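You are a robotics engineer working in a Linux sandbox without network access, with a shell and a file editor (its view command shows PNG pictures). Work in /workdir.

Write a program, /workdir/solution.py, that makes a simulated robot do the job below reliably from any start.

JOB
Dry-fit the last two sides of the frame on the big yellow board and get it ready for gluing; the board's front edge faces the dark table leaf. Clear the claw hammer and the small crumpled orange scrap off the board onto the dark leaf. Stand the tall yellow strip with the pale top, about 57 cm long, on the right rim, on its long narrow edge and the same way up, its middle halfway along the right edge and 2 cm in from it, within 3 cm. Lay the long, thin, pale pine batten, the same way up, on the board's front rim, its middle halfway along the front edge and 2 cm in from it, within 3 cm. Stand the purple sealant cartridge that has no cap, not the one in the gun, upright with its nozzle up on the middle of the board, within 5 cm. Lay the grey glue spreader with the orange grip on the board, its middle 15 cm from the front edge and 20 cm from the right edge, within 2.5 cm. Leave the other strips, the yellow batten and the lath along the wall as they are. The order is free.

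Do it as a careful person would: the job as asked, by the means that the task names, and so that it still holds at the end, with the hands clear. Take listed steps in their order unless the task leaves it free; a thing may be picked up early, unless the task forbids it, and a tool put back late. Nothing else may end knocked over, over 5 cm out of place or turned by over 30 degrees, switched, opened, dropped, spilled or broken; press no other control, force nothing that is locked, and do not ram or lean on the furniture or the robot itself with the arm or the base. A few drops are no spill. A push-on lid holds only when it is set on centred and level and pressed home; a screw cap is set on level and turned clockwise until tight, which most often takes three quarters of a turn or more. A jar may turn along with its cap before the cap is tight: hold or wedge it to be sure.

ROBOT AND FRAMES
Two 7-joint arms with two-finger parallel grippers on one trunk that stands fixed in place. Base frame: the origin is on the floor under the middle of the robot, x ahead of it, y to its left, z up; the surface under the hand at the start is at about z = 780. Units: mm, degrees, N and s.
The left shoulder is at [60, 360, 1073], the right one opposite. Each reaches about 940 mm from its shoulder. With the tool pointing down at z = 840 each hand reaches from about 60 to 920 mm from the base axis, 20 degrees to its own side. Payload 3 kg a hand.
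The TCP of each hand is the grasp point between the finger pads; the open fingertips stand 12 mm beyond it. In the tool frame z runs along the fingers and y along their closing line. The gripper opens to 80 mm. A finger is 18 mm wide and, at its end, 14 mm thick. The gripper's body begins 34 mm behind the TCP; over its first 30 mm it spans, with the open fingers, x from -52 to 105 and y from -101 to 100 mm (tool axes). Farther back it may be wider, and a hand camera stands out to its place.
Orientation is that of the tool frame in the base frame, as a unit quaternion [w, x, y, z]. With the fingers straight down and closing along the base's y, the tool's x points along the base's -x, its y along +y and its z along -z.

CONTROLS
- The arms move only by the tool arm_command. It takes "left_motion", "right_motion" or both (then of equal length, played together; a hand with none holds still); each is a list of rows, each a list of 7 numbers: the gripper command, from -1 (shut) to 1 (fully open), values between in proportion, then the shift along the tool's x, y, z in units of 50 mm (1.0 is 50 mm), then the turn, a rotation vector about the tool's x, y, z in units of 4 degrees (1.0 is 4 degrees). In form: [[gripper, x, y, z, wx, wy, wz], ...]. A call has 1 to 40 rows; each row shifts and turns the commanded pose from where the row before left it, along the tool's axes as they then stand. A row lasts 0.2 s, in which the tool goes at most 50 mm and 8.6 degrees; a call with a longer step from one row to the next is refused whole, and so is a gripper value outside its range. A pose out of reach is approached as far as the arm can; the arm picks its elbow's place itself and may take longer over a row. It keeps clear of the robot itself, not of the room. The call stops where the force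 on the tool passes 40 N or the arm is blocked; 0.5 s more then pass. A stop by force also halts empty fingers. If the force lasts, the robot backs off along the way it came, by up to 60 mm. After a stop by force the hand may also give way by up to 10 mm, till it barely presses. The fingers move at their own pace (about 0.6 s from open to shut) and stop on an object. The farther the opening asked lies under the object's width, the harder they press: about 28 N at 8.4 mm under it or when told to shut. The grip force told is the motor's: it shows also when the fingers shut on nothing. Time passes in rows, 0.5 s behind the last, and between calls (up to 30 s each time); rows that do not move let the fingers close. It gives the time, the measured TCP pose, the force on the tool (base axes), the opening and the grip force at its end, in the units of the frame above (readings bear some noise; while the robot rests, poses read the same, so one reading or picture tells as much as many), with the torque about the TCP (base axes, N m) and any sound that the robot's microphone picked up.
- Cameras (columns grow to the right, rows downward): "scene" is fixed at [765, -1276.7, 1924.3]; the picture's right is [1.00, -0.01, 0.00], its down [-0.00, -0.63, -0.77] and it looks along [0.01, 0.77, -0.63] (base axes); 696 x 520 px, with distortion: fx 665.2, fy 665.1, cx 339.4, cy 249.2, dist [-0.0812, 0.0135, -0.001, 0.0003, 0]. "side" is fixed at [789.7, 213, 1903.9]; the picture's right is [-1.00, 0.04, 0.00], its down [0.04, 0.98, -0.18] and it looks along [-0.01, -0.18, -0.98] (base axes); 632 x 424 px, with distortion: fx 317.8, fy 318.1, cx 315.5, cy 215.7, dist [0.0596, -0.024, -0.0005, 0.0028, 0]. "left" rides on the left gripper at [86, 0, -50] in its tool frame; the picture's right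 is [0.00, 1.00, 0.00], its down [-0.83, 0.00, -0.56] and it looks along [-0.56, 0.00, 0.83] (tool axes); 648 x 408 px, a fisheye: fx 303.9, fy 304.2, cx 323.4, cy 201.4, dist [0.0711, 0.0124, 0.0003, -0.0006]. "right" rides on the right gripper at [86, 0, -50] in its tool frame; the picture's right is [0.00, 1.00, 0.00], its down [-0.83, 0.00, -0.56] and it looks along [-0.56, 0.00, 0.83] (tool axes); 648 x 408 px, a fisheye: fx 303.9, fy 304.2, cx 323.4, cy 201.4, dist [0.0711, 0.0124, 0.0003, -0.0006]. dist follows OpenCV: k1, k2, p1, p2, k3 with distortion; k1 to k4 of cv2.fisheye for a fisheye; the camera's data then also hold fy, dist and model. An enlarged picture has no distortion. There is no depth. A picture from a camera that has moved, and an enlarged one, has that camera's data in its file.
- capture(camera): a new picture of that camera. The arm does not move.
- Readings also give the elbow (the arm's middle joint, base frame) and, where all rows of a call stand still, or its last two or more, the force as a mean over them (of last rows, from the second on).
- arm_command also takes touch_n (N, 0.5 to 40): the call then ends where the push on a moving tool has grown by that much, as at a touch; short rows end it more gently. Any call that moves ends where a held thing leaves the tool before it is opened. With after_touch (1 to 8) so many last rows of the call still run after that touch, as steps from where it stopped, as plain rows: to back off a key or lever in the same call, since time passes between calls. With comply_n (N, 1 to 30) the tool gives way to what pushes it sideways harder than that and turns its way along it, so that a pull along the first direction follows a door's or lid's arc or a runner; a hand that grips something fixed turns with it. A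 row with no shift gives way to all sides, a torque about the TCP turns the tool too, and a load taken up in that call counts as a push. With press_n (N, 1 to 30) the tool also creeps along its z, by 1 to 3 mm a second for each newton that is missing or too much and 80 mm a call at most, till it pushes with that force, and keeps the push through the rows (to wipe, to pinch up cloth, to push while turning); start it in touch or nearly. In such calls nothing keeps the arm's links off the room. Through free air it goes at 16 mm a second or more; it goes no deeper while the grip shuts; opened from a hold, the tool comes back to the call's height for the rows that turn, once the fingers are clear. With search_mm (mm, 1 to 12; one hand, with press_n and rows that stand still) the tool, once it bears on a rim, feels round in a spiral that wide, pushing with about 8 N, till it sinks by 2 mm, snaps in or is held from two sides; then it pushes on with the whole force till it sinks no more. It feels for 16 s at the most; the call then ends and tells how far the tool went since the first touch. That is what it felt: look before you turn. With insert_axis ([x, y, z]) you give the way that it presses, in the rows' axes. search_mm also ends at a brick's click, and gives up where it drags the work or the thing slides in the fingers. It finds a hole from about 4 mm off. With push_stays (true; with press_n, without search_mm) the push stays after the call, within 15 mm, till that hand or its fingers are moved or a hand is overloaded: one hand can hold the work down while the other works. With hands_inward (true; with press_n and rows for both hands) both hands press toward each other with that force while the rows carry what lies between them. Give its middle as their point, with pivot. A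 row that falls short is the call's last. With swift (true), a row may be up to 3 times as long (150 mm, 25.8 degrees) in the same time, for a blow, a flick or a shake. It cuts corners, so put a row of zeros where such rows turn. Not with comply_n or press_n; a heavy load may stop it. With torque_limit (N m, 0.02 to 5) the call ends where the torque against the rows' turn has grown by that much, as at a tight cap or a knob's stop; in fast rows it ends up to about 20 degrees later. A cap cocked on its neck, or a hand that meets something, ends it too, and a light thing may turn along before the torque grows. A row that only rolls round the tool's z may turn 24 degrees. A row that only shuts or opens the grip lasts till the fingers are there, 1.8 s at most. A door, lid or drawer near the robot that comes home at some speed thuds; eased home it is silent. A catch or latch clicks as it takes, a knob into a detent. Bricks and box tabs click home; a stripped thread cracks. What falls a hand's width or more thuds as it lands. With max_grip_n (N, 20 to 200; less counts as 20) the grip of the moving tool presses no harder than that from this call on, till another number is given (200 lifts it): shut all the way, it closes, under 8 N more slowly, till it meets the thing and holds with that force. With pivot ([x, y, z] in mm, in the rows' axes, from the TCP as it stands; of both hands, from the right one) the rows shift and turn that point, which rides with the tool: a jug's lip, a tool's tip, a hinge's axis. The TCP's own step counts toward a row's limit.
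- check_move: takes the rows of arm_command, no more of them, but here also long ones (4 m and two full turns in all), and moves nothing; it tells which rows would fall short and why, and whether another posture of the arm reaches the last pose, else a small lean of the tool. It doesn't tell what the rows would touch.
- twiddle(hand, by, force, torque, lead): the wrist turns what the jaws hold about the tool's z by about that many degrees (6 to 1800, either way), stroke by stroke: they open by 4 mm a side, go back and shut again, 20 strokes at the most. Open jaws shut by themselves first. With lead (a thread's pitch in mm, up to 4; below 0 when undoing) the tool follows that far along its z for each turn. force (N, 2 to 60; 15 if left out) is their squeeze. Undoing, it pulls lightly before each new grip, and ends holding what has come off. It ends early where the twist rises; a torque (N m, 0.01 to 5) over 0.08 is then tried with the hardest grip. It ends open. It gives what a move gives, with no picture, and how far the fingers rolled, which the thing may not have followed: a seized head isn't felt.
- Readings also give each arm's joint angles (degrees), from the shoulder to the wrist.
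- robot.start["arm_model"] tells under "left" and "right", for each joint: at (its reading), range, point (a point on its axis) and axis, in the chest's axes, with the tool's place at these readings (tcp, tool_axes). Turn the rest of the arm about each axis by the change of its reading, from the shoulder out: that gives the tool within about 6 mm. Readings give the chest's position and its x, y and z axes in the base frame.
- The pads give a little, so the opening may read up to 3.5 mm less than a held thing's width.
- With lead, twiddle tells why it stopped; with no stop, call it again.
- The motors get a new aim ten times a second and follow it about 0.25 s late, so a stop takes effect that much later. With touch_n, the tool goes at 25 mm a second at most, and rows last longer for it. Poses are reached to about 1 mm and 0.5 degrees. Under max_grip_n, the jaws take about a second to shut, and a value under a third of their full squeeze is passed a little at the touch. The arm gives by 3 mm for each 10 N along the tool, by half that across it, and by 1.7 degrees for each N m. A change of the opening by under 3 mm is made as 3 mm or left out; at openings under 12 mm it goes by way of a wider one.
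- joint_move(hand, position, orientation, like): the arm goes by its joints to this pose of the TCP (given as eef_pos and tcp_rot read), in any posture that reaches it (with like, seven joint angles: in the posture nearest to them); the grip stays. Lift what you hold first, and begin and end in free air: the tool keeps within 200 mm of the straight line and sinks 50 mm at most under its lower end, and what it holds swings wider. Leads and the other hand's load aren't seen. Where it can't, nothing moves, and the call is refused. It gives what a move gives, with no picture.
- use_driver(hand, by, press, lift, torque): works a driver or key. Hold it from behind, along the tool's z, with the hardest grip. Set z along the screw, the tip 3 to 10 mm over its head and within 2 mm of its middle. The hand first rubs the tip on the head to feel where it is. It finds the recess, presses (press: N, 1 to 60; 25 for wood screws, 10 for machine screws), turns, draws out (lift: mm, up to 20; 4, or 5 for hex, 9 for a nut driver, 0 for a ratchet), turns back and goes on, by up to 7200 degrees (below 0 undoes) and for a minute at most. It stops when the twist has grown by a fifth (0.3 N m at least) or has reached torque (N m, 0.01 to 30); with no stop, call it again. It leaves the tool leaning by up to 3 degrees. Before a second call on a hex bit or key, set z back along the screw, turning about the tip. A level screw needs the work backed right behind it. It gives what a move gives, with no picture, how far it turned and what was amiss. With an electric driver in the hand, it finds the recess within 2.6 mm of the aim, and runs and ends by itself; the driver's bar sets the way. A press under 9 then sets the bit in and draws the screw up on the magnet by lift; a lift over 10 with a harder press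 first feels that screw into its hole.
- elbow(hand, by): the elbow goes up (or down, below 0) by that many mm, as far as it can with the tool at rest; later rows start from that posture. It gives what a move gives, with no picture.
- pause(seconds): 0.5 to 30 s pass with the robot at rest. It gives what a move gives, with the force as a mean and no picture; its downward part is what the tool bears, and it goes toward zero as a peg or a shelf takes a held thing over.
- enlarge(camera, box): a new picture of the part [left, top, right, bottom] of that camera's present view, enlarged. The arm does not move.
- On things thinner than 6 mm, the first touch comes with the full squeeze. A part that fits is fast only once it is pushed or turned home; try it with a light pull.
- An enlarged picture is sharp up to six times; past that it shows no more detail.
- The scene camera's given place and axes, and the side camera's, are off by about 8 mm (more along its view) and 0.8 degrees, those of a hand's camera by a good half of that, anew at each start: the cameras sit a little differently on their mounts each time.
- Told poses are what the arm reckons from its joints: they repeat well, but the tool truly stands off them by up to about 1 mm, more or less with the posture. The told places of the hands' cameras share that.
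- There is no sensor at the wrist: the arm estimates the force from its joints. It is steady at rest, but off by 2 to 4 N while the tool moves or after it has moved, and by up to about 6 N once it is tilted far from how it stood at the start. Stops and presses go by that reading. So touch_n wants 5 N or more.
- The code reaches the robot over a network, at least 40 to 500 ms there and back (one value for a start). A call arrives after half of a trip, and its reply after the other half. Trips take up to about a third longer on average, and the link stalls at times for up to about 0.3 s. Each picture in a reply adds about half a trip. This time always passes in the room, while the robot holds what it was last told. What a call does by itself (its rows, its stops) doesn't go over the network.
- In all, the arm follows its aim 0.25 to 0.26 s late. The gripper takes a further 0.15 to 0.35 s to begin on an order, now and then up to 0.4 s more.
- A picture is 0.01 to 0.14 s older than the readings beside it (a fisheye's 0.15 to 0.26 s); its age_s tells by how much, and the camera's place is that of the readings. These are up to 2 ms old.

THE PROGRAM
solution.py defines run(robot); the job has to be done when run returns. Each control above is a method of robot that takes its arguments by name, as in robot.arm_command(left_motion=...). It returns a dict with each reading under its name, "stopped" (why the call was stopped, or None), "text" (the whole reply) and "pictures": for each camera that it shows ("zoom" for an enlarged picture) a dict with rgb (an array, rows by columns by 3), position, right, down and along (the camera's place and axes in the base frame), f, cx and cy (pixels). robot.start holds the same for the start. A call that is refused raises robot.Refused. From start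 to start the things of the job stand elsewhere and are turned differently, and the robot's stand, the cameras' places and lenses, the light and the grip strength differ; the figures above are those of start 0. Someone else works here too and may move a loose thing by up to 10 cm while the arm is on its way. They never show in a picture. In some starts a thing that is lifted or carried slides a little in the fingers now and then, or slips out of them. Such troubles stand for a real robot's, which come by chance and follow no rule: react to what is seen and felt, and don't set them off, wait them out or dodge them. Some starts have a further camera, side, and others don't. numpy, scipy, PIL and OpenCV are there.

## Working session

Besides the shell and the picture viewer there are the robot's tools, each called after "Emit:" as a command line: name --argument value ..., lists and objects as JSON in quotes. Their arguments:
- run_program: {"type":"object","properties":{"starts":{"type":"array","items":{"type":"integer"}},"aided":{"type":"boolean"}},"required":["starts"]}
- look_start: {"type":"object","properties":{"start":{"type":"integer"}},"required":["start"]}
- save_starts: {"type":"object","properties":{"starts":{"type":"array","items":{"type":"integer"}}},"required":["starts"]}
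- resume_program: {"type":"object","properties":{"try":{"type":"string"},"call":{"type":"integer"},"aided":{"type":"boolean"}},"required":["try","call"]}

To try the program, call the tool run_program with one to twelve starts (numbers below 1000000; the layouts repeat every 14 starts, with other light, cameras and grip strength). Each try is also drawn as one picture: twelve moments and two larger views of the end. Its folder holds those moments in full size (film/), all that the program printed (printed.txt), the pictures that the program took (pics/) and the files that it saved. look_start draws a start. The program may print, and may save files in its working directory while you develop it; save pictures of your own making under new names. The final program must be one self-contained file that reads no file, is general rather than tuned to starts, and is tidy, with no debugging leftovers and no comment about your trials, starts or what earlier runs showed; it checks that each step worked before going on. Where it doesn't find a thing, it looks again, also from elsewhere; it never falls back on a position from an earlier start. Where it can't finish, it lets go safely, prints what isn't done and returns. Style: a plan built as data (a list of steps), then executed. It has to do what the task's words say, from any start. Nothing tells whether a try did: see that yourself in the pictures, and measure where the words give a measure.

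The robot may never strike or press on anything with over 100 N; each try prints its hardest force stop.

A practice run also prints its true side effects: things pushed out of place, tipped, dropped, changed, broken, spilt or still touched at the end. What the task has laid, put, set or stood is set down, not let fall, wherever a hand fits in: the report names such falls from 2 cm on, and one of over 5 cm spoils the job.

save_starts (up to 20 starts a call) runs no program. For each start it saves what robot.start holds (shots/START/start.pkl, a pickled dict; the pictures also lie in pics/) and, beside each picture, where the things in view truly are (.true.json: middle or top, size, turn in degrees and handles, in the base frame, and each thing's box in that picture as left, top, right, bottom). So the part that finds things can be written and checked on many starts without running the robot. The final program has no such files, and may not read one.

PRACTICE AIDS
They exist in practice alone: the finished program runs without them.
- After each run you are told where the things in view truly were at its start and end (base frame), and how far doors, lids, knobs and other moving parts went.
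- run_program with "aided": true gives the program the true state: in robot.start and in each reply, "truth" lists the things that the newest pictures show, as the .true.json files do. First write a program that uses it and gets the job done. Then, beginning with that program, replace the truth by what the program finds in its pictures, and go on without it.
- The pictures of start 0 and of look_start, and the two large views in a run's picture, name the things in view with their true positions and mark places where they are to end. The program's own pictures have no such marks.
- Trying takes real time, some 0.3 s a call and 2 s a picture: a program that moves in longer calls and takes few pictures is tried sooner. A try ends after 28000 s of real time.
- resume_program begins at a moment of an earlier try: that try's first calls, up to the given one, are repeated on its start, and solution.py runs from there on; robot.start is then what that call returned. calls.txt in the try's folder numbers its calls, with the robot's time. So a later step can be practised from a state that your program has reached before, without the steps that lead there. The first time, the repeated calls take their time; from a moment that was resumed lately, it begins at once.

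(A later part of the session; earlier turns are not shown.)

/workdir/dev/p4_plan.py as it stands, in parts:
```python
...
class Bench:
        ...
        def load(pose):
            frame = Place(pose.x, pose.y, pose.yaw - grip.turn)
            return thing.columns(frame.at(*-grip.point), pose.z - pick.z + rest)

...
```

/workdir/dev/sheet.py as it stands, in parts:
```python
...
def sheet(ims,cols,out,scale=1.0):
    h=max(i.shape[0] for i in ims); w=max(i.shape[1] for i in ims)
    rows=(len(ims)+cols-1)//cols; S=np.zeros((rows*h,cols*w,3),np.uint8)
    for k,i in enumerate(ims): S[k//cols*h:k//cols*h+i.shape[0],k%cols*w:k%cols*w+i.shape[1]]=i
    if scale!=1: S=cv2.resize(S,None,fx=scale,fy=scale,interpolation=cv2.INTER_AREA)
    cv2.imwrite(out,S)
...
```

Emit:
run_program --starts '[0,2,3,4]' --aided true

```text
start 0: the program ran to its end; ended at 319 s after 139 calls; force stops 0; side effects: none; picture: runs/010_start0/film.png
truly, at the start (base frame, mm): claw hammer middle [733.0, 67.0, 798.0], turned -129.0 degrees; dark table leaf top [379.0, 200.0, 780.0], turned -90.0 degrees; creased film scrap middle [895.0, 160.0, 789.0], its own corners [[875.0, 173.0, 784.0], [888.0, 137.0, 784.0], [915.0, 147.0, 784.0], [902.0, 183.0, 784.0]], 82% lying open; yellow frame strip middle [849.0, 208.0, 810.0], turned 176.0 degrees; right rim strip on the yellow board top [822.0, -218.0, 784.0], turned -90.0 degrees; thin pine batten middle [859.0, -53.0, 797.0], turned -157.0 degrees; front rim on the yellow board top [583.0, 161.0, 784.0], turned -90.0 degrees; sealant cartridge middle [805.0, -273.0, 803.0], turned -94.0 degrees; yellow board top [822.0, 161.0, 784.0], turned -90.0 degrees; plastic glue spreader middle [463.0, -221.0, 787.0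], turned -95.0 degrees; red nozzle cap middle [566.0, -424.0, 808.0], turned -180.0 degrees; washer middle [825.0, -385.0, 827.0], turned -90.0 degrees; washer middle [849.0, -355.0, 827.0], turned -90.0 degrees; nut middle [835.0, -430.0, 830.0], turned -70.0 degrees; yellow board middle [822.0, 161.0, 782.0], turned -90.0 degrees; short chipboard strip middle [653.0, 573.0, 808.0], turned 180.0 degrees
truly, at the end (base frame, mm): claw hammer middle [374.0, 422.0, 794.0], turned -90.0 degrees; dark table leaf top [379.0, 200.0, 780.0], turned -90.0 degrees; creased film scrap middle [377.0, 691.0, 786.0], its own corners [[384.0, 678.0, 780.0], [390.0, 686.0, 782.0], [371.0, 705.0, 780.0], [367.0, 699.0, 780.0]], 22% lying open; yellow frame strip middle [823.0, -216.0, 804.0], turned 180.0 degrees; right rim strip on the yellow board top [823.0, -218.0, 784.0], turned -90.0 degrees; thin pine batten middle [583.0, 161.0, 791.0], turned -90.0 degrees; front rim on the yellow board top [583.0, 161.0, 784.0], turned -90.0 degrees; sealant cartridge middle [830.0, 162.0, 941.0], turned 46.0 degrees; yellow board top [823.0, 161.0, 784.0], turned -90.0 degrees; plastic glue spreader middle [710.0, -40.0, 791.0], turned -89.0 degrees; gun trigger middle [501.0, -750.0, 800.0], turned to -0.0 degrees (shut 0.0, open 26.0); caulking gun middle [517.0, -668.0, 802.0], turned 90.0 degrees; loaded sealant cartridge middle [567.0, -575.0, 808.0], turned -180.0 degrees; gun push rod middle [567.0, -800.0, 809.0], slid to 0.0 (shut -40.0, open 150.0); gun release tab middle [582.0, -807.0, 811.0], turned to -0.0 degrees (shut 0.0, open 18.0); short chipboard strip middle [653.0, 573.0, 808.0], turned 180.0 degrees
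truly, parts that move: gun trigger turns from 0 (shut) to 26 (open) degrees: -0 at the start, -0 to -0 on the way, -0 at the end; gun push rod slides from -40 (shut) to 150 (open) mm: 0 at the start, 0 to 0 on the way, 0 at the end; gun release tab turns from 0 (shut) to 18 (open) degrees: -0 at the start, -0 to -0 on the way, -0 at the end; desk stand drawer slides from 0 (shut) to 100 (open) mm: 0 at the start, 0 to 0 on the way, 0 at the end; left clip handle turns from 0 (shut) to 142 (open) degrees: 0 at the start, 0 to 0 on the way, 0 at the end; right clip handle turns from 0 (shut) to 142 (open) degrees: 0 at the start, 0 to 0 on the way, 0 at the end; pliers handle turns from 0 (shut) to 32 (open) degrees: 0 at the start, 0 to 0 on the way, 0 at the end
 844, 0, 0] w 12.9   [strip [823, -215, 836] 180.0 0]
    t=175.7 right [823, -216, 812, 0, 0] w 12.9 TOUCH  [strip [823, -216, 804] -180.0 0]
  put True [ 0.7 -0.3  0.4] 12.9 [-1.1, 0.2, 0.6]
clear the scrap onto the leaf 184.9
  carry scrap 6.1 left [895.0, 160.0, 800.0, -160.0, -40.0] 3 20 [379.0, 690.0, 796.0, -60.0, -40.0]
  down False [-0.8 -1.   0.3]
  width 1.7 26.9
    t=202.8 left [895, 160, 820, -160, -40] w 1.7   [scrap [896, 161, 811] None None]
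    t=209.5 left [520, 439, 819, -107, -40] w 1.7   [scrap [520, 440, 809] None None]
    t=213.4 left [379, 690, 819, -60, -40] w 1.7   [scrap [379, 691, 809] None None]
    t=215.0 left [378, 690, 796, -60, -40] w 1.7   [scrap [377, 692, 786] None None]
  put False [-0.6  0.5  0.2] 1.7 [-1.7, 1.6, 0.5]
lay the batten on the front rim 220.0
  carry batten 4.7 right [785.0, -84.0, 798.0, 23.0, 0.0] 2 20 [582.0, 81.0, 798.0, 90.0, 0.0]
  down False [0.2 0.7 0.4]
  width 14.5 27.9
    t=234.8 right [786, -78, 818, 23, 0] w 14.5   [batten [859, -47, 815] -157.0 1]
    t=239.2 right [584, 82, 817, 90, 0] w 14.5   [batten [586, 161, 808] -91.0 3]
    t=241.2 right [583, 82, 796, 90, 0] w 14.5 TOUCH  [batten [583, 161, 792] -90.0 0]
  put True [ 0.1  1.  -1.7] 14.5 [-0.5, -0.2, 2.0]
lay the spreader on the board 248.6
  carry spreader 3.8 right [487.0, -223.0, 796.0, -95.0, -30.0] 3 36 [734.0, -40.0, 800.0, -90.0, -30.0]
    t=263.6 right [486, -222, 798, -95, -30] w 49.8 TOUCH 
  down True [-0.4  0.7  1.9]
  width 21.4 28.2
    t=266.9 right [486, -224, 832, -95, -30] w 21.4   [spreader [462, -223, 820] -94.0 1]
    t=272.8 right [735, -39, 832, -90, -30] w 21.4   [spreader [711, -40, 821] -90.0 0]
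    t=275.2 right [734, -39, 802, -90, -30] w 21.4 TOUCH  [spreader [710, -40, 791] -89.0 0]
  put True [-0.3  0.7  2.2] 21.4 [0.8, 0.1, 1.0]
stand the cartridge on the middle of the board 280.2
  carry cartridge 0.3 left [378.0, 70.0, 807.0, -90.0, 0.0] 8 36 [820.0, 164.0, 924.0, -60.0, 90.0]
  down False [ 0.  -0.3  0.3]
  width 45.5 28.1
    t=297.5 left [378, 71, 843, -90, 0] w 45.5   [cartridge [378, 53, 839] 0.0 90]
    t=304.2 left [745, 167, 906, -60, 33] w 45.2   [cartridge [753, 154, 909] 38.0 57]
    t=308.7 left [821, 164, 946, -60, 90] w 45.2   [cartridge [824, 159, 961] 45.0 0]
    t=310.5 left [821, 164, 927, -60, 90] w 45.2 TOUCH  [cartridge [824, 159, 942] 45.0 0]
  put True [0.4 0.2 2.6] 45.2 [-1.6, 0.0, -0.9]
    t=312.0 left [820, 164, 927, -60, 90] w 79.9   [cartridge [831, 163, 942] 46.0 0]

start 2: the program ran to its end; ended at 289 s after 138 calls; force stops 0; side effects: none; picture: runs/010_start2/film.png
truly, at the start (base frame, mm): claw hammer middle [733.0, 167.0, 798.0], turned -129.0 degrees; dark table leaf top [379.0, 300.0, 780.0], turned -90.0 degrees; creased film scrap middle [895.0, 260.0, 789.0], its own corners [[875.0, 273.0, 784.0], [889.0, 237.0, 784.0], [915.0, 247.0, 784.0], [902.0, 283.0, 784.0]], 82% lying open; yellow frame strip middle [849.0, 308.0, 810.0], turned 176.0 degrees; right rim strip on the yellow board top [822.0, -118.0, 784.0], turned -90.0 degrees; thin pine batten middle [859.0, 47.0, 797.0], turned -157.0 degrees; front rim on the yellow board top [583.0, 260.0, 784.0], turned -90.0 degrees; sealant cartridge middle [805.0, -173.0, 803.0], turned -94.0 degrees; yellow board top [823.0, 260.0, 784.0], turned -90.0 degrees; plastic glue spreader middle [477.0, -219.0, 787.0], turned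 -90.0 degrees; red nozzle cap middle [566.0, -324.0, 808.0], turned -180.0 degrees; washer middle [825.0, -285.0, 827.0], turned -90.0 degrees; washer middle [849.0, -255.0, 827.0], turned -90.0 degrees; nut middle [835.0, -330.0, 830.0], turned -70.0 degrees; wing nut middle [868.0, -346.0, 836.0], turned -30.0 degrees; desk stand drawer middle [850.0, -302.0, 798.0], slid to 0.0 (shut 0.0, open 100.0)
truly, at the end (base frame, mm): claw hammer middle [374.0, 422.0, 794.0], turned -90.0 degrees; dark table leaf top [379.0, 300.0, 780.0], turned -90.0 degrees; creased film scrap middle [380.0, 691.0, 786.0], its own corners [[377.0, 676.0, 780.0], [384.0, 678.0, 780.0], [384.0, 706.0, 780.0], [376.0, 704.0, 780.0]], 16% lying open; yellow frame strip middle [823.0, -117.0, 804.0], turned 180.0 degrees; right rim strip on the yellow board top [822.0, -118.0, 784.0], turned -90.0 degrees; thin pine batten middle [585.0, 262.0, 791.0], turned -90.0 degrees; front rim on the yellow board top [583.0, 260.0, 784.0], turned -90.0 degrees; sealant cartridge middle [823.0, 259.0, 941.0], turned 53.0 degrees; yellow board top [823.0, 260.0, 784.0], turned -90.0 degrees; plastic glue spreader middle [712.0, 60.0, 791.0], turned -90.0 degrees; gun trigger middle [501.0, -650.0, 800.0], turned to -0.0 degrees (shut 0.0, open 26.0); caulking gun middle [517.0, -568.0, 802.0], turned 90.0 degrees; gun push rod middle [567.0, -700.0, 809.0], slid to 0.0 (shut -40.0, open 150.0); gun release tab middle [582.0, -708.0, 811.0], turned to -0.0 degrees (shut 0.0, open 18.0); loaded sealant cartridge middle [567.0, -476.0, 808.0], turned -180.0 degrees; short chipboard strip middle [653.0, 673.0, 808.0], turned 180.0 degrees
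truly, parts that move: desk stand drawer slides from 0 (shut) to 100 (open) mm: 0 at the start, 0 to 0 on the way, 0 at the end; gun trigger turns from 0 (shut) to 26 (open) degrees: -0 at the start, -0 to -0 on the way, -0 at the end; gun push rod slides from -40 (shut) to 150 (open) mm: 0 at the start, 0 to 0 on the way, 0 at the end; gun release tab turns from 0 (shut) to 18 (open) degrees: -0 at the start, -0 to -0 on the way, -0 at the end; left clip handle turns from 0 (shut) to 142 (open) degrees: 0 at the start, 0 to 0 on the way, 0 at the end; right clip handle turns from 0 (shut) to 142 (open) degrees: 0 at the start, 0 to 0 on the way, 0 at the end
, -0.9]
clear the scrap onto the leaf 170.5
  carry scrap 3.9 left [895.0, 260.0, 800.0, -159.0, -25.0] 2 20 [380.0, 690.0, 796.0, -90.0, -25.0]
  down False [-0.2 -0.3 -0.5]
    t=190.2 left [895, 260, 800, -160, -25] w 1.9   [scrap [895, 260, 791] None None]
  width 1.9 6.9
    t=191.4 left [896, 260, 819, -159, -25] w 1.9   [scrap [896, 260, 810] None None]
    t=198.0 left [486, 597, 819, -104, -25] w 1.9   [scrap [487, 598, 810] None None]
    t=200.2 left [379, 691, 820, -90, -25] w 1.9   [scrap [379, 691, 811] None None]
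    t=201.7 left [380, 690, 796, -90, -25] w 1.9   [scrap [380, 691, 787] None None]
  put False [ 0.   0.2 -0.1] 1.9 [-0.5, -0.5, 0.1]
lay the batten on the front rim 206.3
  carry batten 5.7 left [822.0, 31.0, 800.0, -157.0, -24.0] 2 20 [584.0, 220.0, 800.0, -90.0, -24.0]
  down False [-0.6 -1.1 -0.1]
  width 14.6 28.3
    t=218.5 left [822, 38, 820, -157, -24] w 14.6   [batten [860, 54, 818] -157.0 1]
    t=222.9 left [584, 220, 819, -90, -24] w 14.6   [batten [585, 261, 816] -90.0 1]
    t=224.7 left [584, 221, 799, -90, -24] w 14.6 TOUCH  [batten [584, 262, 797] -90.0 1]
  put True [ 0.7  1.1 -0.7] 14.6 [-0.8, 1.2, 0.2]
    t=226.5 left [584, 221, 799, -90, -24] w 38.8   [batten [585, 262, 791] -90.0 0]
lay the spreader on the board 230.3
  carry spreader 0.0 left [501.0, -219.0, 796.0, -90.0, 0.0] 3 36 [736.0, 59.0, 800.0, -90.0, 0.0]
  down False [0.3 0.3 0.6]
  width 21.3 28.0
    t=241.2 left [502, -219, 832, -90, 0] w 21.3   [spreader [477, -219, 822] -90.0 1]
    t=247.8 left [717, 59, 831, -90, 0] w 21.3   [spreader [693, 59, 822] -90.0 0]
    t=248.6 left [736, 60, 833, -90, 0] w 21.3   [spreader [711, 59, 823] -90.0 0]
    t=250.8 left [736, 60, 801, -90, 0] w 21.3 TOUCH  [spreader [712, 60, 791] -90.0 1]
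  put True [0.3 0.4 0.6] 21.3 [-0.1, -1.0, 0.9]
    t=252.4 left [736, 60, 801, -90, 0] w 45.2   [spreader [712, 60, 791] -90.0 0]
stand the cartridge on the middle of the board 256.6
  carry cartridge 0.4 left [379.0, 70.0, 807.0, -90.0, 0.0] 8 36 [821.0, 263.0, 924.0, -52.0, 90.0]
  down False [ 0.1 -0.3 -0.1]
  width 45.2 27.8
    t=267.1 left [379, 71, 843, -90, 0] w 45.2   [cartridge [379, 54, 839] 0.0 90]
    t=273.8 left [738, 256, 893, -53, 27] w 45.2   [cartridge [748, 243, 896] 44.0 63]
    t=278.6 left [821, 263, 947, -53, 90] w 45.2   [cartridge [824, 260, 963] 53.0 0]
    t=280.5 left [822, 263, 926, -52, 90] w 45.2 TOUCH  [cartridge [824, 259, 942] 53.0 0]
  put True [0.8 0.4 1.6] 45.2 [-1.1, -2.9, 1.4]

start 3: the program ran to its end; ended at 313 s after 137 calls; force stops 0; side effects: none; picture: runs/010_start3/film.png
truly, at the start (base frame, mm): claw hammer middle [683.0, 117.0, 798.0], turned -129.0 degrees; dark table leaf top [329.0, 250.0, 780.0], turned -90.0 degrees; creased film scrap middle [845.0, 210.0, 789.0], its own corners [[825.0, 223.0, 784.0], [839.0, 187.0, 784.0], [865.0, 197.0, 784.0], [852.0, 233.0, 784.0]], 82% lying open; yellow frame strip middle [799.0, 258.0, 810.0], turned 176.0 degrees; right rim strip on the yellow board top [772.0, -168.0, 784.0], turned -90.0 degrees; thin pine batten middle [809.0, -3.0, 797.0], turned -157.0 degrees; front rim on the yellow board top [533.0, 210.0, 784.0], turned -90.0 degrees; sealant cartridge middle [755.0, -223.0, 803.0], turned -94.0 degrees; yellow board top [773.0, 210.0, 784.0], turned -90.0 degrees; plastic glue spreader middle [410.0, -108.0, 787.0], turned -114.0 degrees; red nozzle cap middle [516.0, -374.0, 808.0], turned -180.0 degrees; washer middle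 [799.0, -305.0, 827.0], turned -90.0 degrees; washer middle [775.0, -335.0, 827.0], turned -90.0 degrees; nut middle [785.0, -380.0, 830.0], turned -70.0 degrees; desk stand drawer middle [800.0, -352.0, 798.0], slid to 0.0 (shut 0.0, open 100.0); wing nut middle [818.0, -396.0, 836.0], turned -30.0 degrees
truly, at the end (base frame, mm): claw hammer middle [325.0, 421.0, 794.0], turned -90.0 degrees; dark table leaf top [329.0, 250.0, 780.0], turned -90.0 degrees; creased film scrap middle [329.0, 690.0, 786.0], its own corners [[333.0, 675.0, 780.0], [340.0, 682.0, 780.0], [324.0, 704.0, 780.0], [320.0, 699.0, 780.0]], 20% lying open; yellow frame strip middle [773.0, -166.0, 804.0], turned -180.0 degrees; right rim strip on the yellow board top [772.0, -168.0, 784.0], turned -90.0 degrees; thin pine batten middle [533.0, 209.0, 791.0], turned -90.0 degrees; front rim on the yellow board top [533.0, 210.0, 784.0], turned -90.0 degrees; sealant cartridge middle [774.0, 209.0, 941.0], turned 48.0 degrees; yellow board top [773.0, 210.0, 784.0], turned -90.0 degrees; plastic glue spreader middle [660.0, 12.0, 791.0], turned -120.0 degrees; gun trigger middle [451.0, -700.0, 800.0], turned to -0.0 degrees (shut 0.0, open 26.0); caulking gun middle [467.0, -618.0, 802.0], turned 90.0 degrees; loaded sealant cartridge middle [517.0, -526.0, 808.0], turned -180.0 degrees; gun push rod middle [517.0, -750.0, 809.0], slid to 0.0 (shut -40.0, open 150.0); gun release tab middle [532.0, -758.0, 811.0], turned to -0.0 degrees (shut 0.0, open 18.0); short chipboard strip middle [603.0, 623.0, 808.0], turned 180.0 degrees
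truly, parts that move: desk stand drawer slides from 0 (shut) to 100 (open) mm: 0 at the start, 0 to 0 on the way, 0 at the end; gun trigger turns from 0 (shut) to 26 (open) degrees: -0 at the start, -0 to -0 on the way, -0 at the end; gun push rod slides from -40 (shut) to 150 (open) mm: 0 at the start, 0 to 0 on the way, 0 at the end; gun release tab turns from 0 (shut) to 18 (open) degrees: -0 at the start, -0 to -0 on the way, -0 at the end; left clip handle turns from 0 (shut) to 142 (open) degrees: 0 at the start, 0 to 0 on the way, 0 at the end; right clip handle turns from 0 (shut) to 142 (open) degrees: 0 at the start, 0 to 0 on the way, 0 at the end
0.8 -0.1  0.3] 13.0 [1.1, 0.0, -2.5]
    t=172.6 right [773, -166, 812, 0, 0] w 36.9   [strip [773, -166, 804] -180.0 1]
clear the scrap onto the leaf 178.5
  carry scrap 3.0 left [845.0, 210.0, 799.0, -159.0, -15.0] 2 20 [330.0, 690.0, 795.0, -60.0, -15.0]
  down False [0.2 0.6 0.1]
  width 1.8 30.9
    t=197.3 left [845, 210, 819, -159, -15] w 1.8   [scrap [845, 209, 810] None None]
    t=204.2 left [459, 571, 819, -85, -15] w 1.8   [scrap [459, 570, 810] None None]
    t=206.9 left [329, 689, 820, -60, -15] w 1.8   [scrap [330, 688, 811] None None]
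    t=209.0 left [329, 691, 795, -60, -15] w 1.8 TOUCH  [scrap [330, 690, 786] None None]
  put True [-0.3  0.7 -0.2] 1.8 [0.6, 1.7, 0.4]
lay the batten on the front rim 214.5
  carry batten 3.7 right [754.0, -26.0, 798.0, 23.0, 0.0] 2 20 [534.0, 150.0, 798.0, 90.0, 0.0]
  down False [-0.7  0.6 -0.1]
  width 14.6 31.0
    t=228.1 right [754, -20, 818, 23, 0] w 14.6   [batten [810, 3, 817] -157.0 1]
    t=232.7 right [534, 149, 819, 90, 0] w 14.6   [batten [534, 209, 818] -90.0 1]
    t=234.8 right [533, 149, 796, 90, 0] w 14.6 TOUCH  [batten [533, 209, 795] -90.0 1]
  put True [-0.7 -0.6 -1.8] 14.6 [-0.8, -0.4, -0.9]
    t=236.6 right [533, 149, 796, 90, 0] w 38.5   [batten [533, 209, 791] -90.0 0]
lay the spreader on the board 242.5
  carry spreader 3.8 left [432.0, -118.0, 796.0, 66.0, -30.0] 2 36 [682.0, -3.0, 800.0, 60.0, -30.0]
    t=259.3 left [432, -118, 798, 66, -30] w 49.9 TOUCH 
  down True [-0.1 -0.2  2. ]
  width 21.3 31.2
    t=262.8 left [432, -118, 831, 66, -30] w 21.3   [spreader [410, -107, 820] -114.0 0]
    t=266.8 left [681, -1, 832, 60, -30] w 21.3   [spreader [661, 12, 821] -120.0 0]
    t=269.1 left [682, -1, 802, 60, -30] w 21.3 TOUCH  [spreader [662, 11, 791] -120.0 0]
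  put True [0.2 1.1 2. ] 21.3 [0.4, 1.1, -0.8]
    t=270.9 left [682, -2, 802, 60, -30] w 45.2   [spreader [660, 12, 791] -120.0 0]
stand the cartridge on the middle of the board 274.4
  carry cartridge 0.4 left [330.0, 70.0, 807.0, -90.0, 0.0] 8 36 [771.0, 213.0, 924.0, -57.0, 90.0]
  down False [-0.6  0.8  0. ]
  width 45.2 31.3
    t=289.2 left [330, 69, 843, -90, 0] w 45.2   [cartridge [330, 51, 839] 0.0 90]
    t=296.0 left [692, 212, 901, -57, 30] w 45.2   [cartridge [701, 197, 906] 41.0 60]
    t=300.8 left [770, 213, 945, -57, 90] w 45.2   [cartridge [773, 209, 963] 48.0 0]
    t=302.8 left [771, 213, 924, -57, 90] w 45.2 TOUCH  [cartridge [774, 209, 942] 48.0 0]
  put True [0.3 0.2 0. ] 45.2 [-2.5, -2.3, -2.2]

start 4: the program ran to its end; ended at 288 s after 137 calls; force stops 0; side effects: none; picture: runs/010_start4/film.png
truly, at the start (base frame, mm): claw hammer middle [683.0, 67.0, 798.0], turned -129.0 degrees; dark table leaf top [329.0, 200.0, 780.0], turned -90.0 degrees; creased film scrap middle [845.0, 160.0, 789.0], its own corners [[825.0, 173.0, 784.0], [838.0, 137.0, 784.0], [865.0, 147.0, 784.0], [852.0, 183.0, 784.0]], 82% lying open; yellow frame strip middle [799.0, 208.0, 810.0], turned 176.0 degrees; right rim strip on the yellow board top [772.0, -218.0, 784.0], turned -90.0 degrees; thin pine batten middle [809.0, -53.0, 797.0], turned -157.0 degrees; front rim on the yellow board top [533.0, 160.0, 784.0], turned -90.0 degrees; sealant cartridge middle [755.0, -273.0, 803.0], turned -94.0 degrees; yellow board top [773.0, 160.0, 784.0], turned -90.0 degrees; plastic glue spreader middle [454.0, -293.0, 787.0], turned 128.0 degrees; red nozzle cap middle [516.0, -424.0, 808.0], turned -180.0 degrees; washer middle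 [775.0, -385.0, 827.0], turned -90.0 degrees; washer middle [799.0, -355.0, 827.0], turned -90.0 degrees; nut middle [785.0, -430.0, 830.0], turned -70.0 degrees; wing nut middle [818.0, -446.0, 836.0], turned -30.0 degrees; desk stand drawer middle [800.0, -402.0, 798.0], slid to 0.0 (shut 0.0, open 100.0)
truly, at the end (base frame, mm): claw hammer middle [325.0, 421.0, 794.0], turned -90.0 degrees; dark table leaf top [329.0, 200.0, 780.0], turned -90.0 degrees; creased film scrap middle [331.0, 691.0, 786.0], its own corners [[335.0, 676.0, 780.0], [341.0, 682.0, 780.0], [326.0, 705.0, 780.0], [322.0, 700.0, 780.0]], 21% lying open; yellow frame strip middle [774.0, -214.0, 804.0], turned 180.0 degrees; right rim strip on the yellow board top [772.0, -218.0, 784.0], turned -90.0 degrees; thin pine batten middle [533.0, 161.0, 791.0], turned -90.0 degrees; front rim on the yellow board top [533.0, 160.0, 784.0], turned -90.0 degrees; sealant cartridge middle [773.0, 160.0, 941.0], turned 45.0 degrees; yellow board top [773.0, 160.0, 784.0], turned -90.0 degrees; plastic glue spreader middle [661.0, -40.0, 791.0], turned 120.0 degrees; caulking gun middle [467.0, -668.0, 802.0], turned 90.0 degrees; loaded sealant cartridge middle [517.0, -576.0, 808.0], turned -180.0 degrees; gun trigger middle [451.0, -750.0, 800.0], turned to -0.0 degrees (shut 0.0, open 26.0); gun push rod middle [517.0, -800.0, 809.0], slid to 0.0 (shut -40.0, open 150.0); gun release tab middle [532.0, -808.0, 811.0], turned to -0.0 degrees (shut 0.0, open 18.0); short chipboard strip middle [603.0, 573.0, 808.0], turned 180.0 degrees
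truly, parts that move: desk stand drawer slides from 0 (shut) to 100 (open) mm: 0 at the start, 0 to 0 on the way, 0 at the end; gun trigger turns from 0 (shut) to 26 (open) degrees: -0 at the start, -0 to -0 on the way, -0 at the end; gun push rod slides from -40 (shut) to 150 (open) mm: 0 at the start, 0 to 0 on the way, 0 at the end; gun release tab turns from 0 (shut) to 18 (open) degrees: -0 at the start, -0 to -0 on the way, -0 at the end; left clip handle turns from 0 (shut) to 142 (open) degrees: 0 at the start, 0 to 0 on the way, 0 at the end; right clip handle turns from 0 (shut) to 142 (open) degrees: 0 at the start, 0 to 0 on the way, 0 at the end; pliers handle turns from 0 (shut) to 32 (open) degrees: 0 at the start, 0 to 0 on the way, 0 at the end
 0]
  put True [ 0.9 -0.3  0.5] 12.8 [-0.5, -0.7, -0.1]
clear the scrap onto the leaf 164.5
  carry scrap 3.0 left [845.0, 160.0, 799.0, -160.0, -15.0] 3 20 [330.0, 690.0, 795.0, -60.0, -15.0]
  down False [ 0.3  0.3 -0.6]
    t=179.7 left [845, 160, 798, -160, -15] w 1.5   [scrap [845, 160, 791] None None]
  width 1.5 43.7
    t=180.8 left [845, 160, 820, -160, -15] w 1.5   [scrap [845, 160, 812] None None]
    t=187.4 left [471, 440, 819, -107, -15] w 1.5   [scrap [471, 440, 811] None None]
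    t=191.2 left [330, 690, 819, -60, -15] w 1.5   [scrap [331, 690, 811] None None]
    t=192.8 left [330, 691, 795, -60, -15] w 1.5   [scrap [330, 690, 788] None None]
  put False [0.5 0.8 0.1] 1.5 [-0.5, -0.9, -0.3]
    t=194.3 left [330, 691, 795, -60, -15] w 25.7   [scrap [331, 691, 786] None None]
lay the batten on the front rim 197.9
  carry batten 2.7 right [772.0, -69.0, 798.0, 23.0, 0.0] 2 20 [534.0, 120.0, 798.0, 90.0, 0.0]
  down False [ 1.  -0.9 -0.6]
  width 14.6 44.4
    t=209.6 right [772, -63, 818, 23, 0] w 14.6   [batten [808, -47, 818] -157.0 2]
    t=214.0 right [534, 121, 819, 90, 0] w 14.6   [batten [534, 161, 818] -91.0 2]
    t=215.8 right [534, 120, 797, 90, 0] w 14.6 TOUCH  [batten [534, 160, 796] -90.0 1]
  put True [ 0.6  0.1 -1.4] 14.6 [-0.6, 0.0, 1.4]
    t=217.4 right [534, 121, 797, 90, 0] w 38.6   [batten [533, 161, 791] -90.0 0]
lay the spreader on the board 222.0
  carry spreader 0.1 left [435.0, -308.0, 796.0, -52.0, 0.0] 4 36 [641.0, -52.0, 800.0, -60.0, 0.0]
  down False [ 0.3  0.2 -0.5]
  width 21.1 43.8
    t=241.4 left [438, -303, 832, -52, 0] w 21.1   [spreader [458, -288, 823] 128.0 0]
    t=247.6 left [640, -52, 833, -60, 0] w 21.1   [strip [774, -214, 804] 180.0 0] [spreader [661, -40, 824] 120.0 0]
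    t=249.8 left [641, -52, 800, -60, 0] w 21.1 TOUCH  [spreader [661, -40, 791] 120.0 0]
  put True [-0.   0.4 -0.4] 21.1 [-2.9, 3.6, 0.6]
stand the cartridge on the middle of the board 256.3
  carry cartridge 0.3 left [329.0, 70.0, 807.0, -90.0, 0.0] 8 36 [771.0, 163.0, 924.0, -61.0, 90.0]
  down False [ 0.   0.5 -0.1]
  width 45.2 43.7
    t=266.5 left [329, 71, 843, -90, 0] w 45.2   [cartridge [329, 53, 839] 0.0 90]
    t=273.1 left [697, 166, 906, -61, 33] w 45.2   [cartridge [705, 151, 912] 38.0 57]
    t=277.5 left [772, 164, 945, -61, 90] w 45.2   [cartridge [773, 160, 963] 45.0 0]
    t=279.4 left [772, 163, 924, -61, 90] w 45.2 TOUCH  [cartridge [774, 160, 942] 45.0 0]
  put True [ 0.4  0.3 -0.5] 45.2 [-3.0, 1.4, 2.4]
```

```bash
cd /workdir/runs; for s in 0 2 3 4; do echo == $s; grep -v '^    t=' 010_start$s/printed.txt | grep -v 'down False\|width\|put True' | cut -c1-150 | sed 's/\.0//g' | head -14; done; grep -h 'stopped' 010_start?/printed.txt | cut -c1-330
```

```text
== 0
clear the hammer onto the leaf 31.7
  carry hammer 0.4 right [678, -1, 799, 51, 0] 3 20 [378, 332, 795, 90, 0]
  view: the right hand did not arrive (out of reach) [344. 385. 994. 225. -30.] [356. 366. 971. 177. -19.]
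take the cartridge away from the right rim 63.8
  carry cartridge 0 right [767, -270, 807, -4, 0] 2 3 [682, -264, 807, -4, 0]
  carry cartridge 1 right [738, -267, 807, -4, 0] 3 24 [378, 70, 807, 90, 0]
stand the strip on the right rim 120.2
  carry strip 1.4 left [849, 208, 812, -184, -10] 2 20 [722, 20, 812, -168, -10]
  carry strip 0.1 right [722, 20, 812, 12, 0] 2 32 [822, -216, 812, 0, 0]
clear the scrap onto the leaf 184.9
  carry scrap 6.1 left [895, 160, 800, -160, -40] 3 20 [379, 690, 796, -60, -40]
  put False [-0.6  0.5  0.2] 1.7 [-1.7, 1.6, 0.5]
lay the batten on the front rim 220
  carry batten 4.7 right [785, -84, 798, 23, 0] 2 20 [582, 81, 798, 90, 0]
== 2
clear the hammer onto the leaf 31.1
  carry hammer 0.4 right [678, 99, 799, 51, 0] 3 20 [380, 332, 795, 90, 0]
  view: the right hand did not arrive (out of reach) [345. 385. 994. 225. -30.] [358. 364. 968. 171. -18.]
take the cartridge away from the right rim 59.7
  carry cartridge 0 right [767, -170, 807, -4, 0] 2 3 [682, -164, 807, -4, 0]
  carry cartridge 1 right [738, -168, 807, -4, 0] 3 24 [380, 70, 807, 90, 0]
stand the strip on the right rim 112.9
  carry strip 1.3 left [839, 309, 812, -184, 0] 2 20 [714, 56, 812, -156, 0]
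  carry strip 1.5 right [724, 59, 812, 204, -10] 2 32 [823, -116, 812, 180, -10]
clear the scrap onto the leaf 170.5
  carry scrap 3.9 left [895, 260, 800, -159, -25] 2 20 [380, 690, 796, -90, -25]
  put False [ 0.   0.2 -0.1] 1.9 [-0.5, -0.5, 0.1]
lay the batten on the front rim 206.3
  carry batten 5.7 left [822, 31, 800, -157, -24] 2 20 [584, 220, 800, -90, -24]
== 3
clear the hammer onto the leaf 32.5
  carry hammer 0.4 right [628, 49, 799, 51, 0] 3 20 [330, 332, 795, 90, 0]
  view: the right hand did not arrive (out of reach) [295. 385. 994. 225. -30.] [316. 352. 954. 140. -11.]
take the cartridge away from the right rim 63.8
  carry cartridge 0 right [717, -220, 807, -4, 0] 2 3 [632, -214, 807, -4, 0]
  carry cartridge 1 right [688, -217, 807, -4, 0] 2 36 [330, 70, 807, 90, 0]
stand the strip on the right rim 112.9
  carry strip 0.2 left [799, 258, 812, -184, 0] 2 20 [673, 60, 812, -168, 0]
  carry strip 0.1 right [674, 60, 812, 12, 0] 2 32 [773, -166, 812, 0, 0]
clear the scrap onto the leaf 178.5
  carry scrap 3 left [845, 210, 799, -159, -15] 2 20 [330, 690, 795, -60, -15]
lay the batten on the front rim 214.5
  carry batten 3.7 right [754, -26, 798, 23, 0] 2 20 [534, 150, 798, 90, 0]
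lay the spreader on the board 242.5
== 4
clear the hammer onto the leaf 29.8
  carry hammer 0.4 right [628, -1, 799, 51, 0] 3 20 [330, 332, 795, 90, 0]
  view: the right hand did not arrive (out of reach) [295. 385. 994. 225. -30.] [315. 354. 957. 146. -13.]
take the cartridge away from the right rim 59.5
  carry cartridge 0 right [717, -270, 807, -4, 0] 2 3 [632, -264, 807, -4, 0]
  carry cartridge 1 right [687, -267, 807, -4, 0] 2 36 [330, 70, 807, 90, 0]
stand the strip on the right rim 104.3
  carry strip 0.2 left [799, 208, 812, -184, 0] 2 20 [673, 20, 812, -168, 0]
  carry strip 0.1 right [673, 20, 812, 12, 0] 2 32 [773, -216, 812, 0, 0]
clear the scrap onto the leaf 164.5
  carry scrap 3 left [845, 160, 799, -160, -15] 3 20 [330, 690, 795, -60, -15]
  put False [0.5 0.8 0.1] 1.5 [-0.5, -0.9, -0.3]
lay the batten on the front rim 197.9
  carry batten 2.7 right [772, -69, 798, 23, 0] 2 20 [534, 120, 798, 90, 0]
```

```bash
cd /workdir/dev; cat > data.py <<'EOF'
import pickle,glob,numpy as np
def sets():
    for f in sorted(glob.glob('/workdir/runs/*/data.pkl')):
        if '008_' in f: continue
        yield f.split('/')[-2], *pickle.load(open(f,'rb'))
EOF
python3 - <<'EOF'
import sys; sys.path.insert(0,'/workdir/dev')
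from data import *; from sheet import sheet
ims=[]
for n,pics,log in sets():
    k=[p for p in pics if 'index' in p]
    print(n,len(k),[ (l[0][:4],l[1][0]-k[0]['index']) for l in log[6:]])
    if n=='009_start0': continue
    ims+=[k[i]['rgb'][:,:,::-1] for i in (1,2,3)]
sheet(ims,3,'/tmp/a.png',0.75)
EOF
```

```text
009_start0 5 [('hamm', 4)]
009_start1 25 [('hamm', 4), ('hamm', 5), ('cart', 6), ('cart', 7), ('cart', 8), ('cart', 9), ('cart', 10), ('cart', 11), ('stri', 12), ('stri', 13), ('stri', 14), ('stri', 15), ('scra', 16), ('scra', 17), ('batt', 18), ('batt', 19), ('spre', 20), ('spre', 21), ('cart', 22)]
010_start0 23 [('hamm', 4), ('hamm', 5), ('cart', 6), ('cart', 7), ('cart', 8), ('cart', 9), ('stri', 10), ('stri', 11), ('stri', 12), ('stri', 13), ('scra', 14), ('scra', 15), ('batt', 16), ('batt', 17), ('spre', 18), ('spre', 19), ('cart', 20)]
010_start2 23 [('hamm', 4), ('hamm', 5), ('cart', 6), ('cart', 7), ('cart', 8), ('cart', 9), ('stri', 10), ('stri', 11), ('stri', 12), ('stri', 13), ('scra', 14), ('scra', 15), ('batt', 16), ('batt', 17), ('spre', 18), ('spre', 19), ('cart', 20)]
010_start3 23 [('hamm', 4), ('hamm', 5), ('cart', 6), ('cart', 7), ('cart', 8), ('cart', 9), ('stri', 10), ('stri', 11), ('stri', 12), ('stri', 13), ('scra', 14), ('scra', 15), ('batt', 16), ('batt', 17), ('spre', 18), ('spre', 19), ('cart', 20)]
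010_start4 23 [('hamm', 4), ('hamm', 5), ('cart', 6), ('cart', 7), ('cart', 8), ('cart', 9), ('stri', 10), ('stri', 11), ('stri', 12), ('stri', 13), ('scra', 14), ('scra', 15), ('batt', 16), ('batt', 17), ('spre', 18), ('spre', 19), ('cart', 20)]
```

View /tmp/a.png

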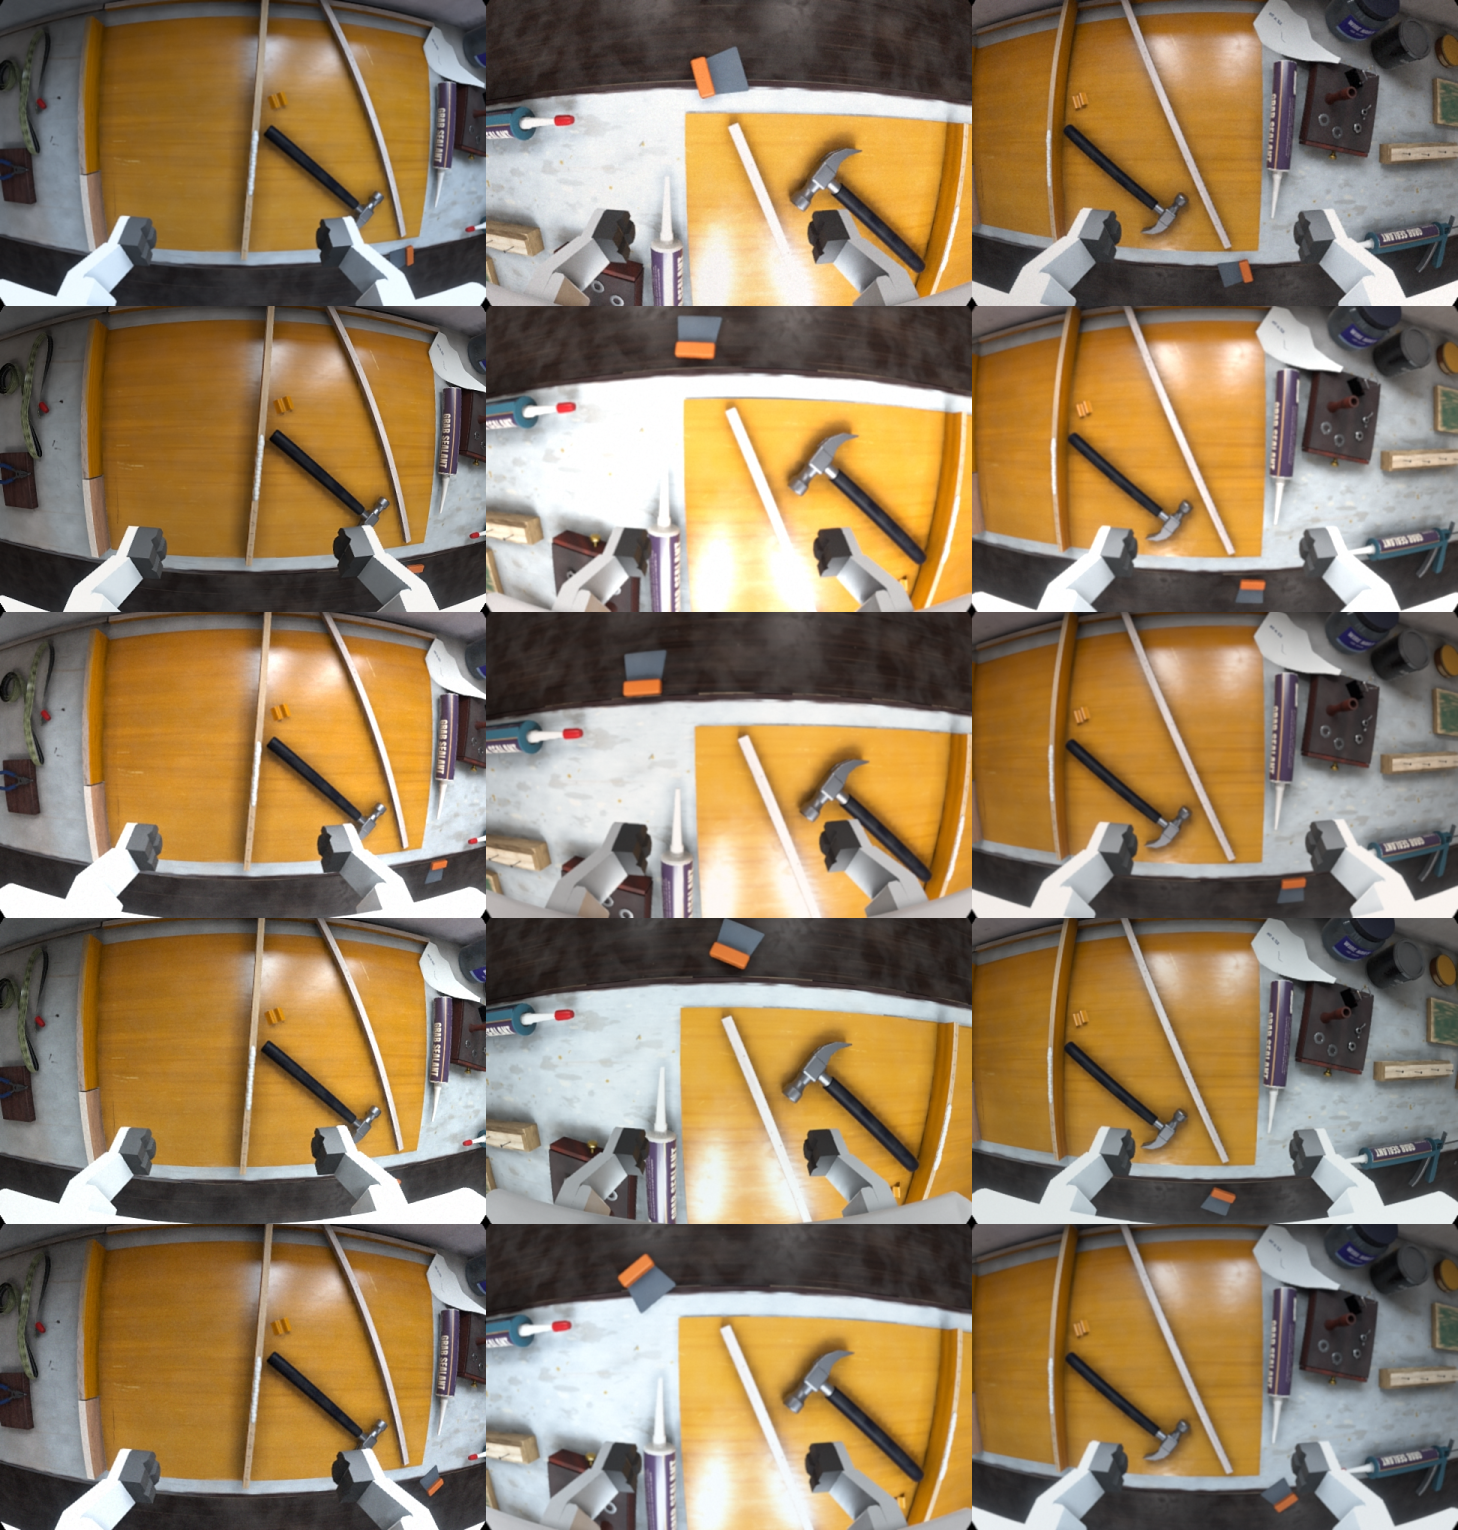

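```bash
cd /workdir/dev; python3 - <<'EOF'
import sys; sys.path.insert(0,'/workdir/dev')
from data import *; from sheet import sheet
for n,pics,log in sets():
    k=[p for p in pics if 'index' in p]
    if n=='010_start0': sheet([p['rgb'][:,:,::-1] for p in k[6:22]],4,'/tmp/a.png',0.62)
print({a:(b if np.size(b)<9 else '..') for a,b in k[6].items() if a not in('truth',)})
EOF
```

```text
{'position': array([ 631.6, -264.7,  957.1]), 'right': array([ 6.610e-02,  9.978e-01, -3.000e-04]), 'down': array([ 0.8288, -0.0547,  0.5569]), 'along': array([ 0.5556, -0.0371, -0.8306]), 'f': 303.9, 'cx': 323.4, 'cy': 201.4, 'fy': 304.2, 'dist': array([ 0.0711,  0.0124,  0.0003, -0.0006]), 'model': 'fisheye', 'age_s': 0.186, 'rgb': '..', 'camera': 'right', 'index': 10}
```

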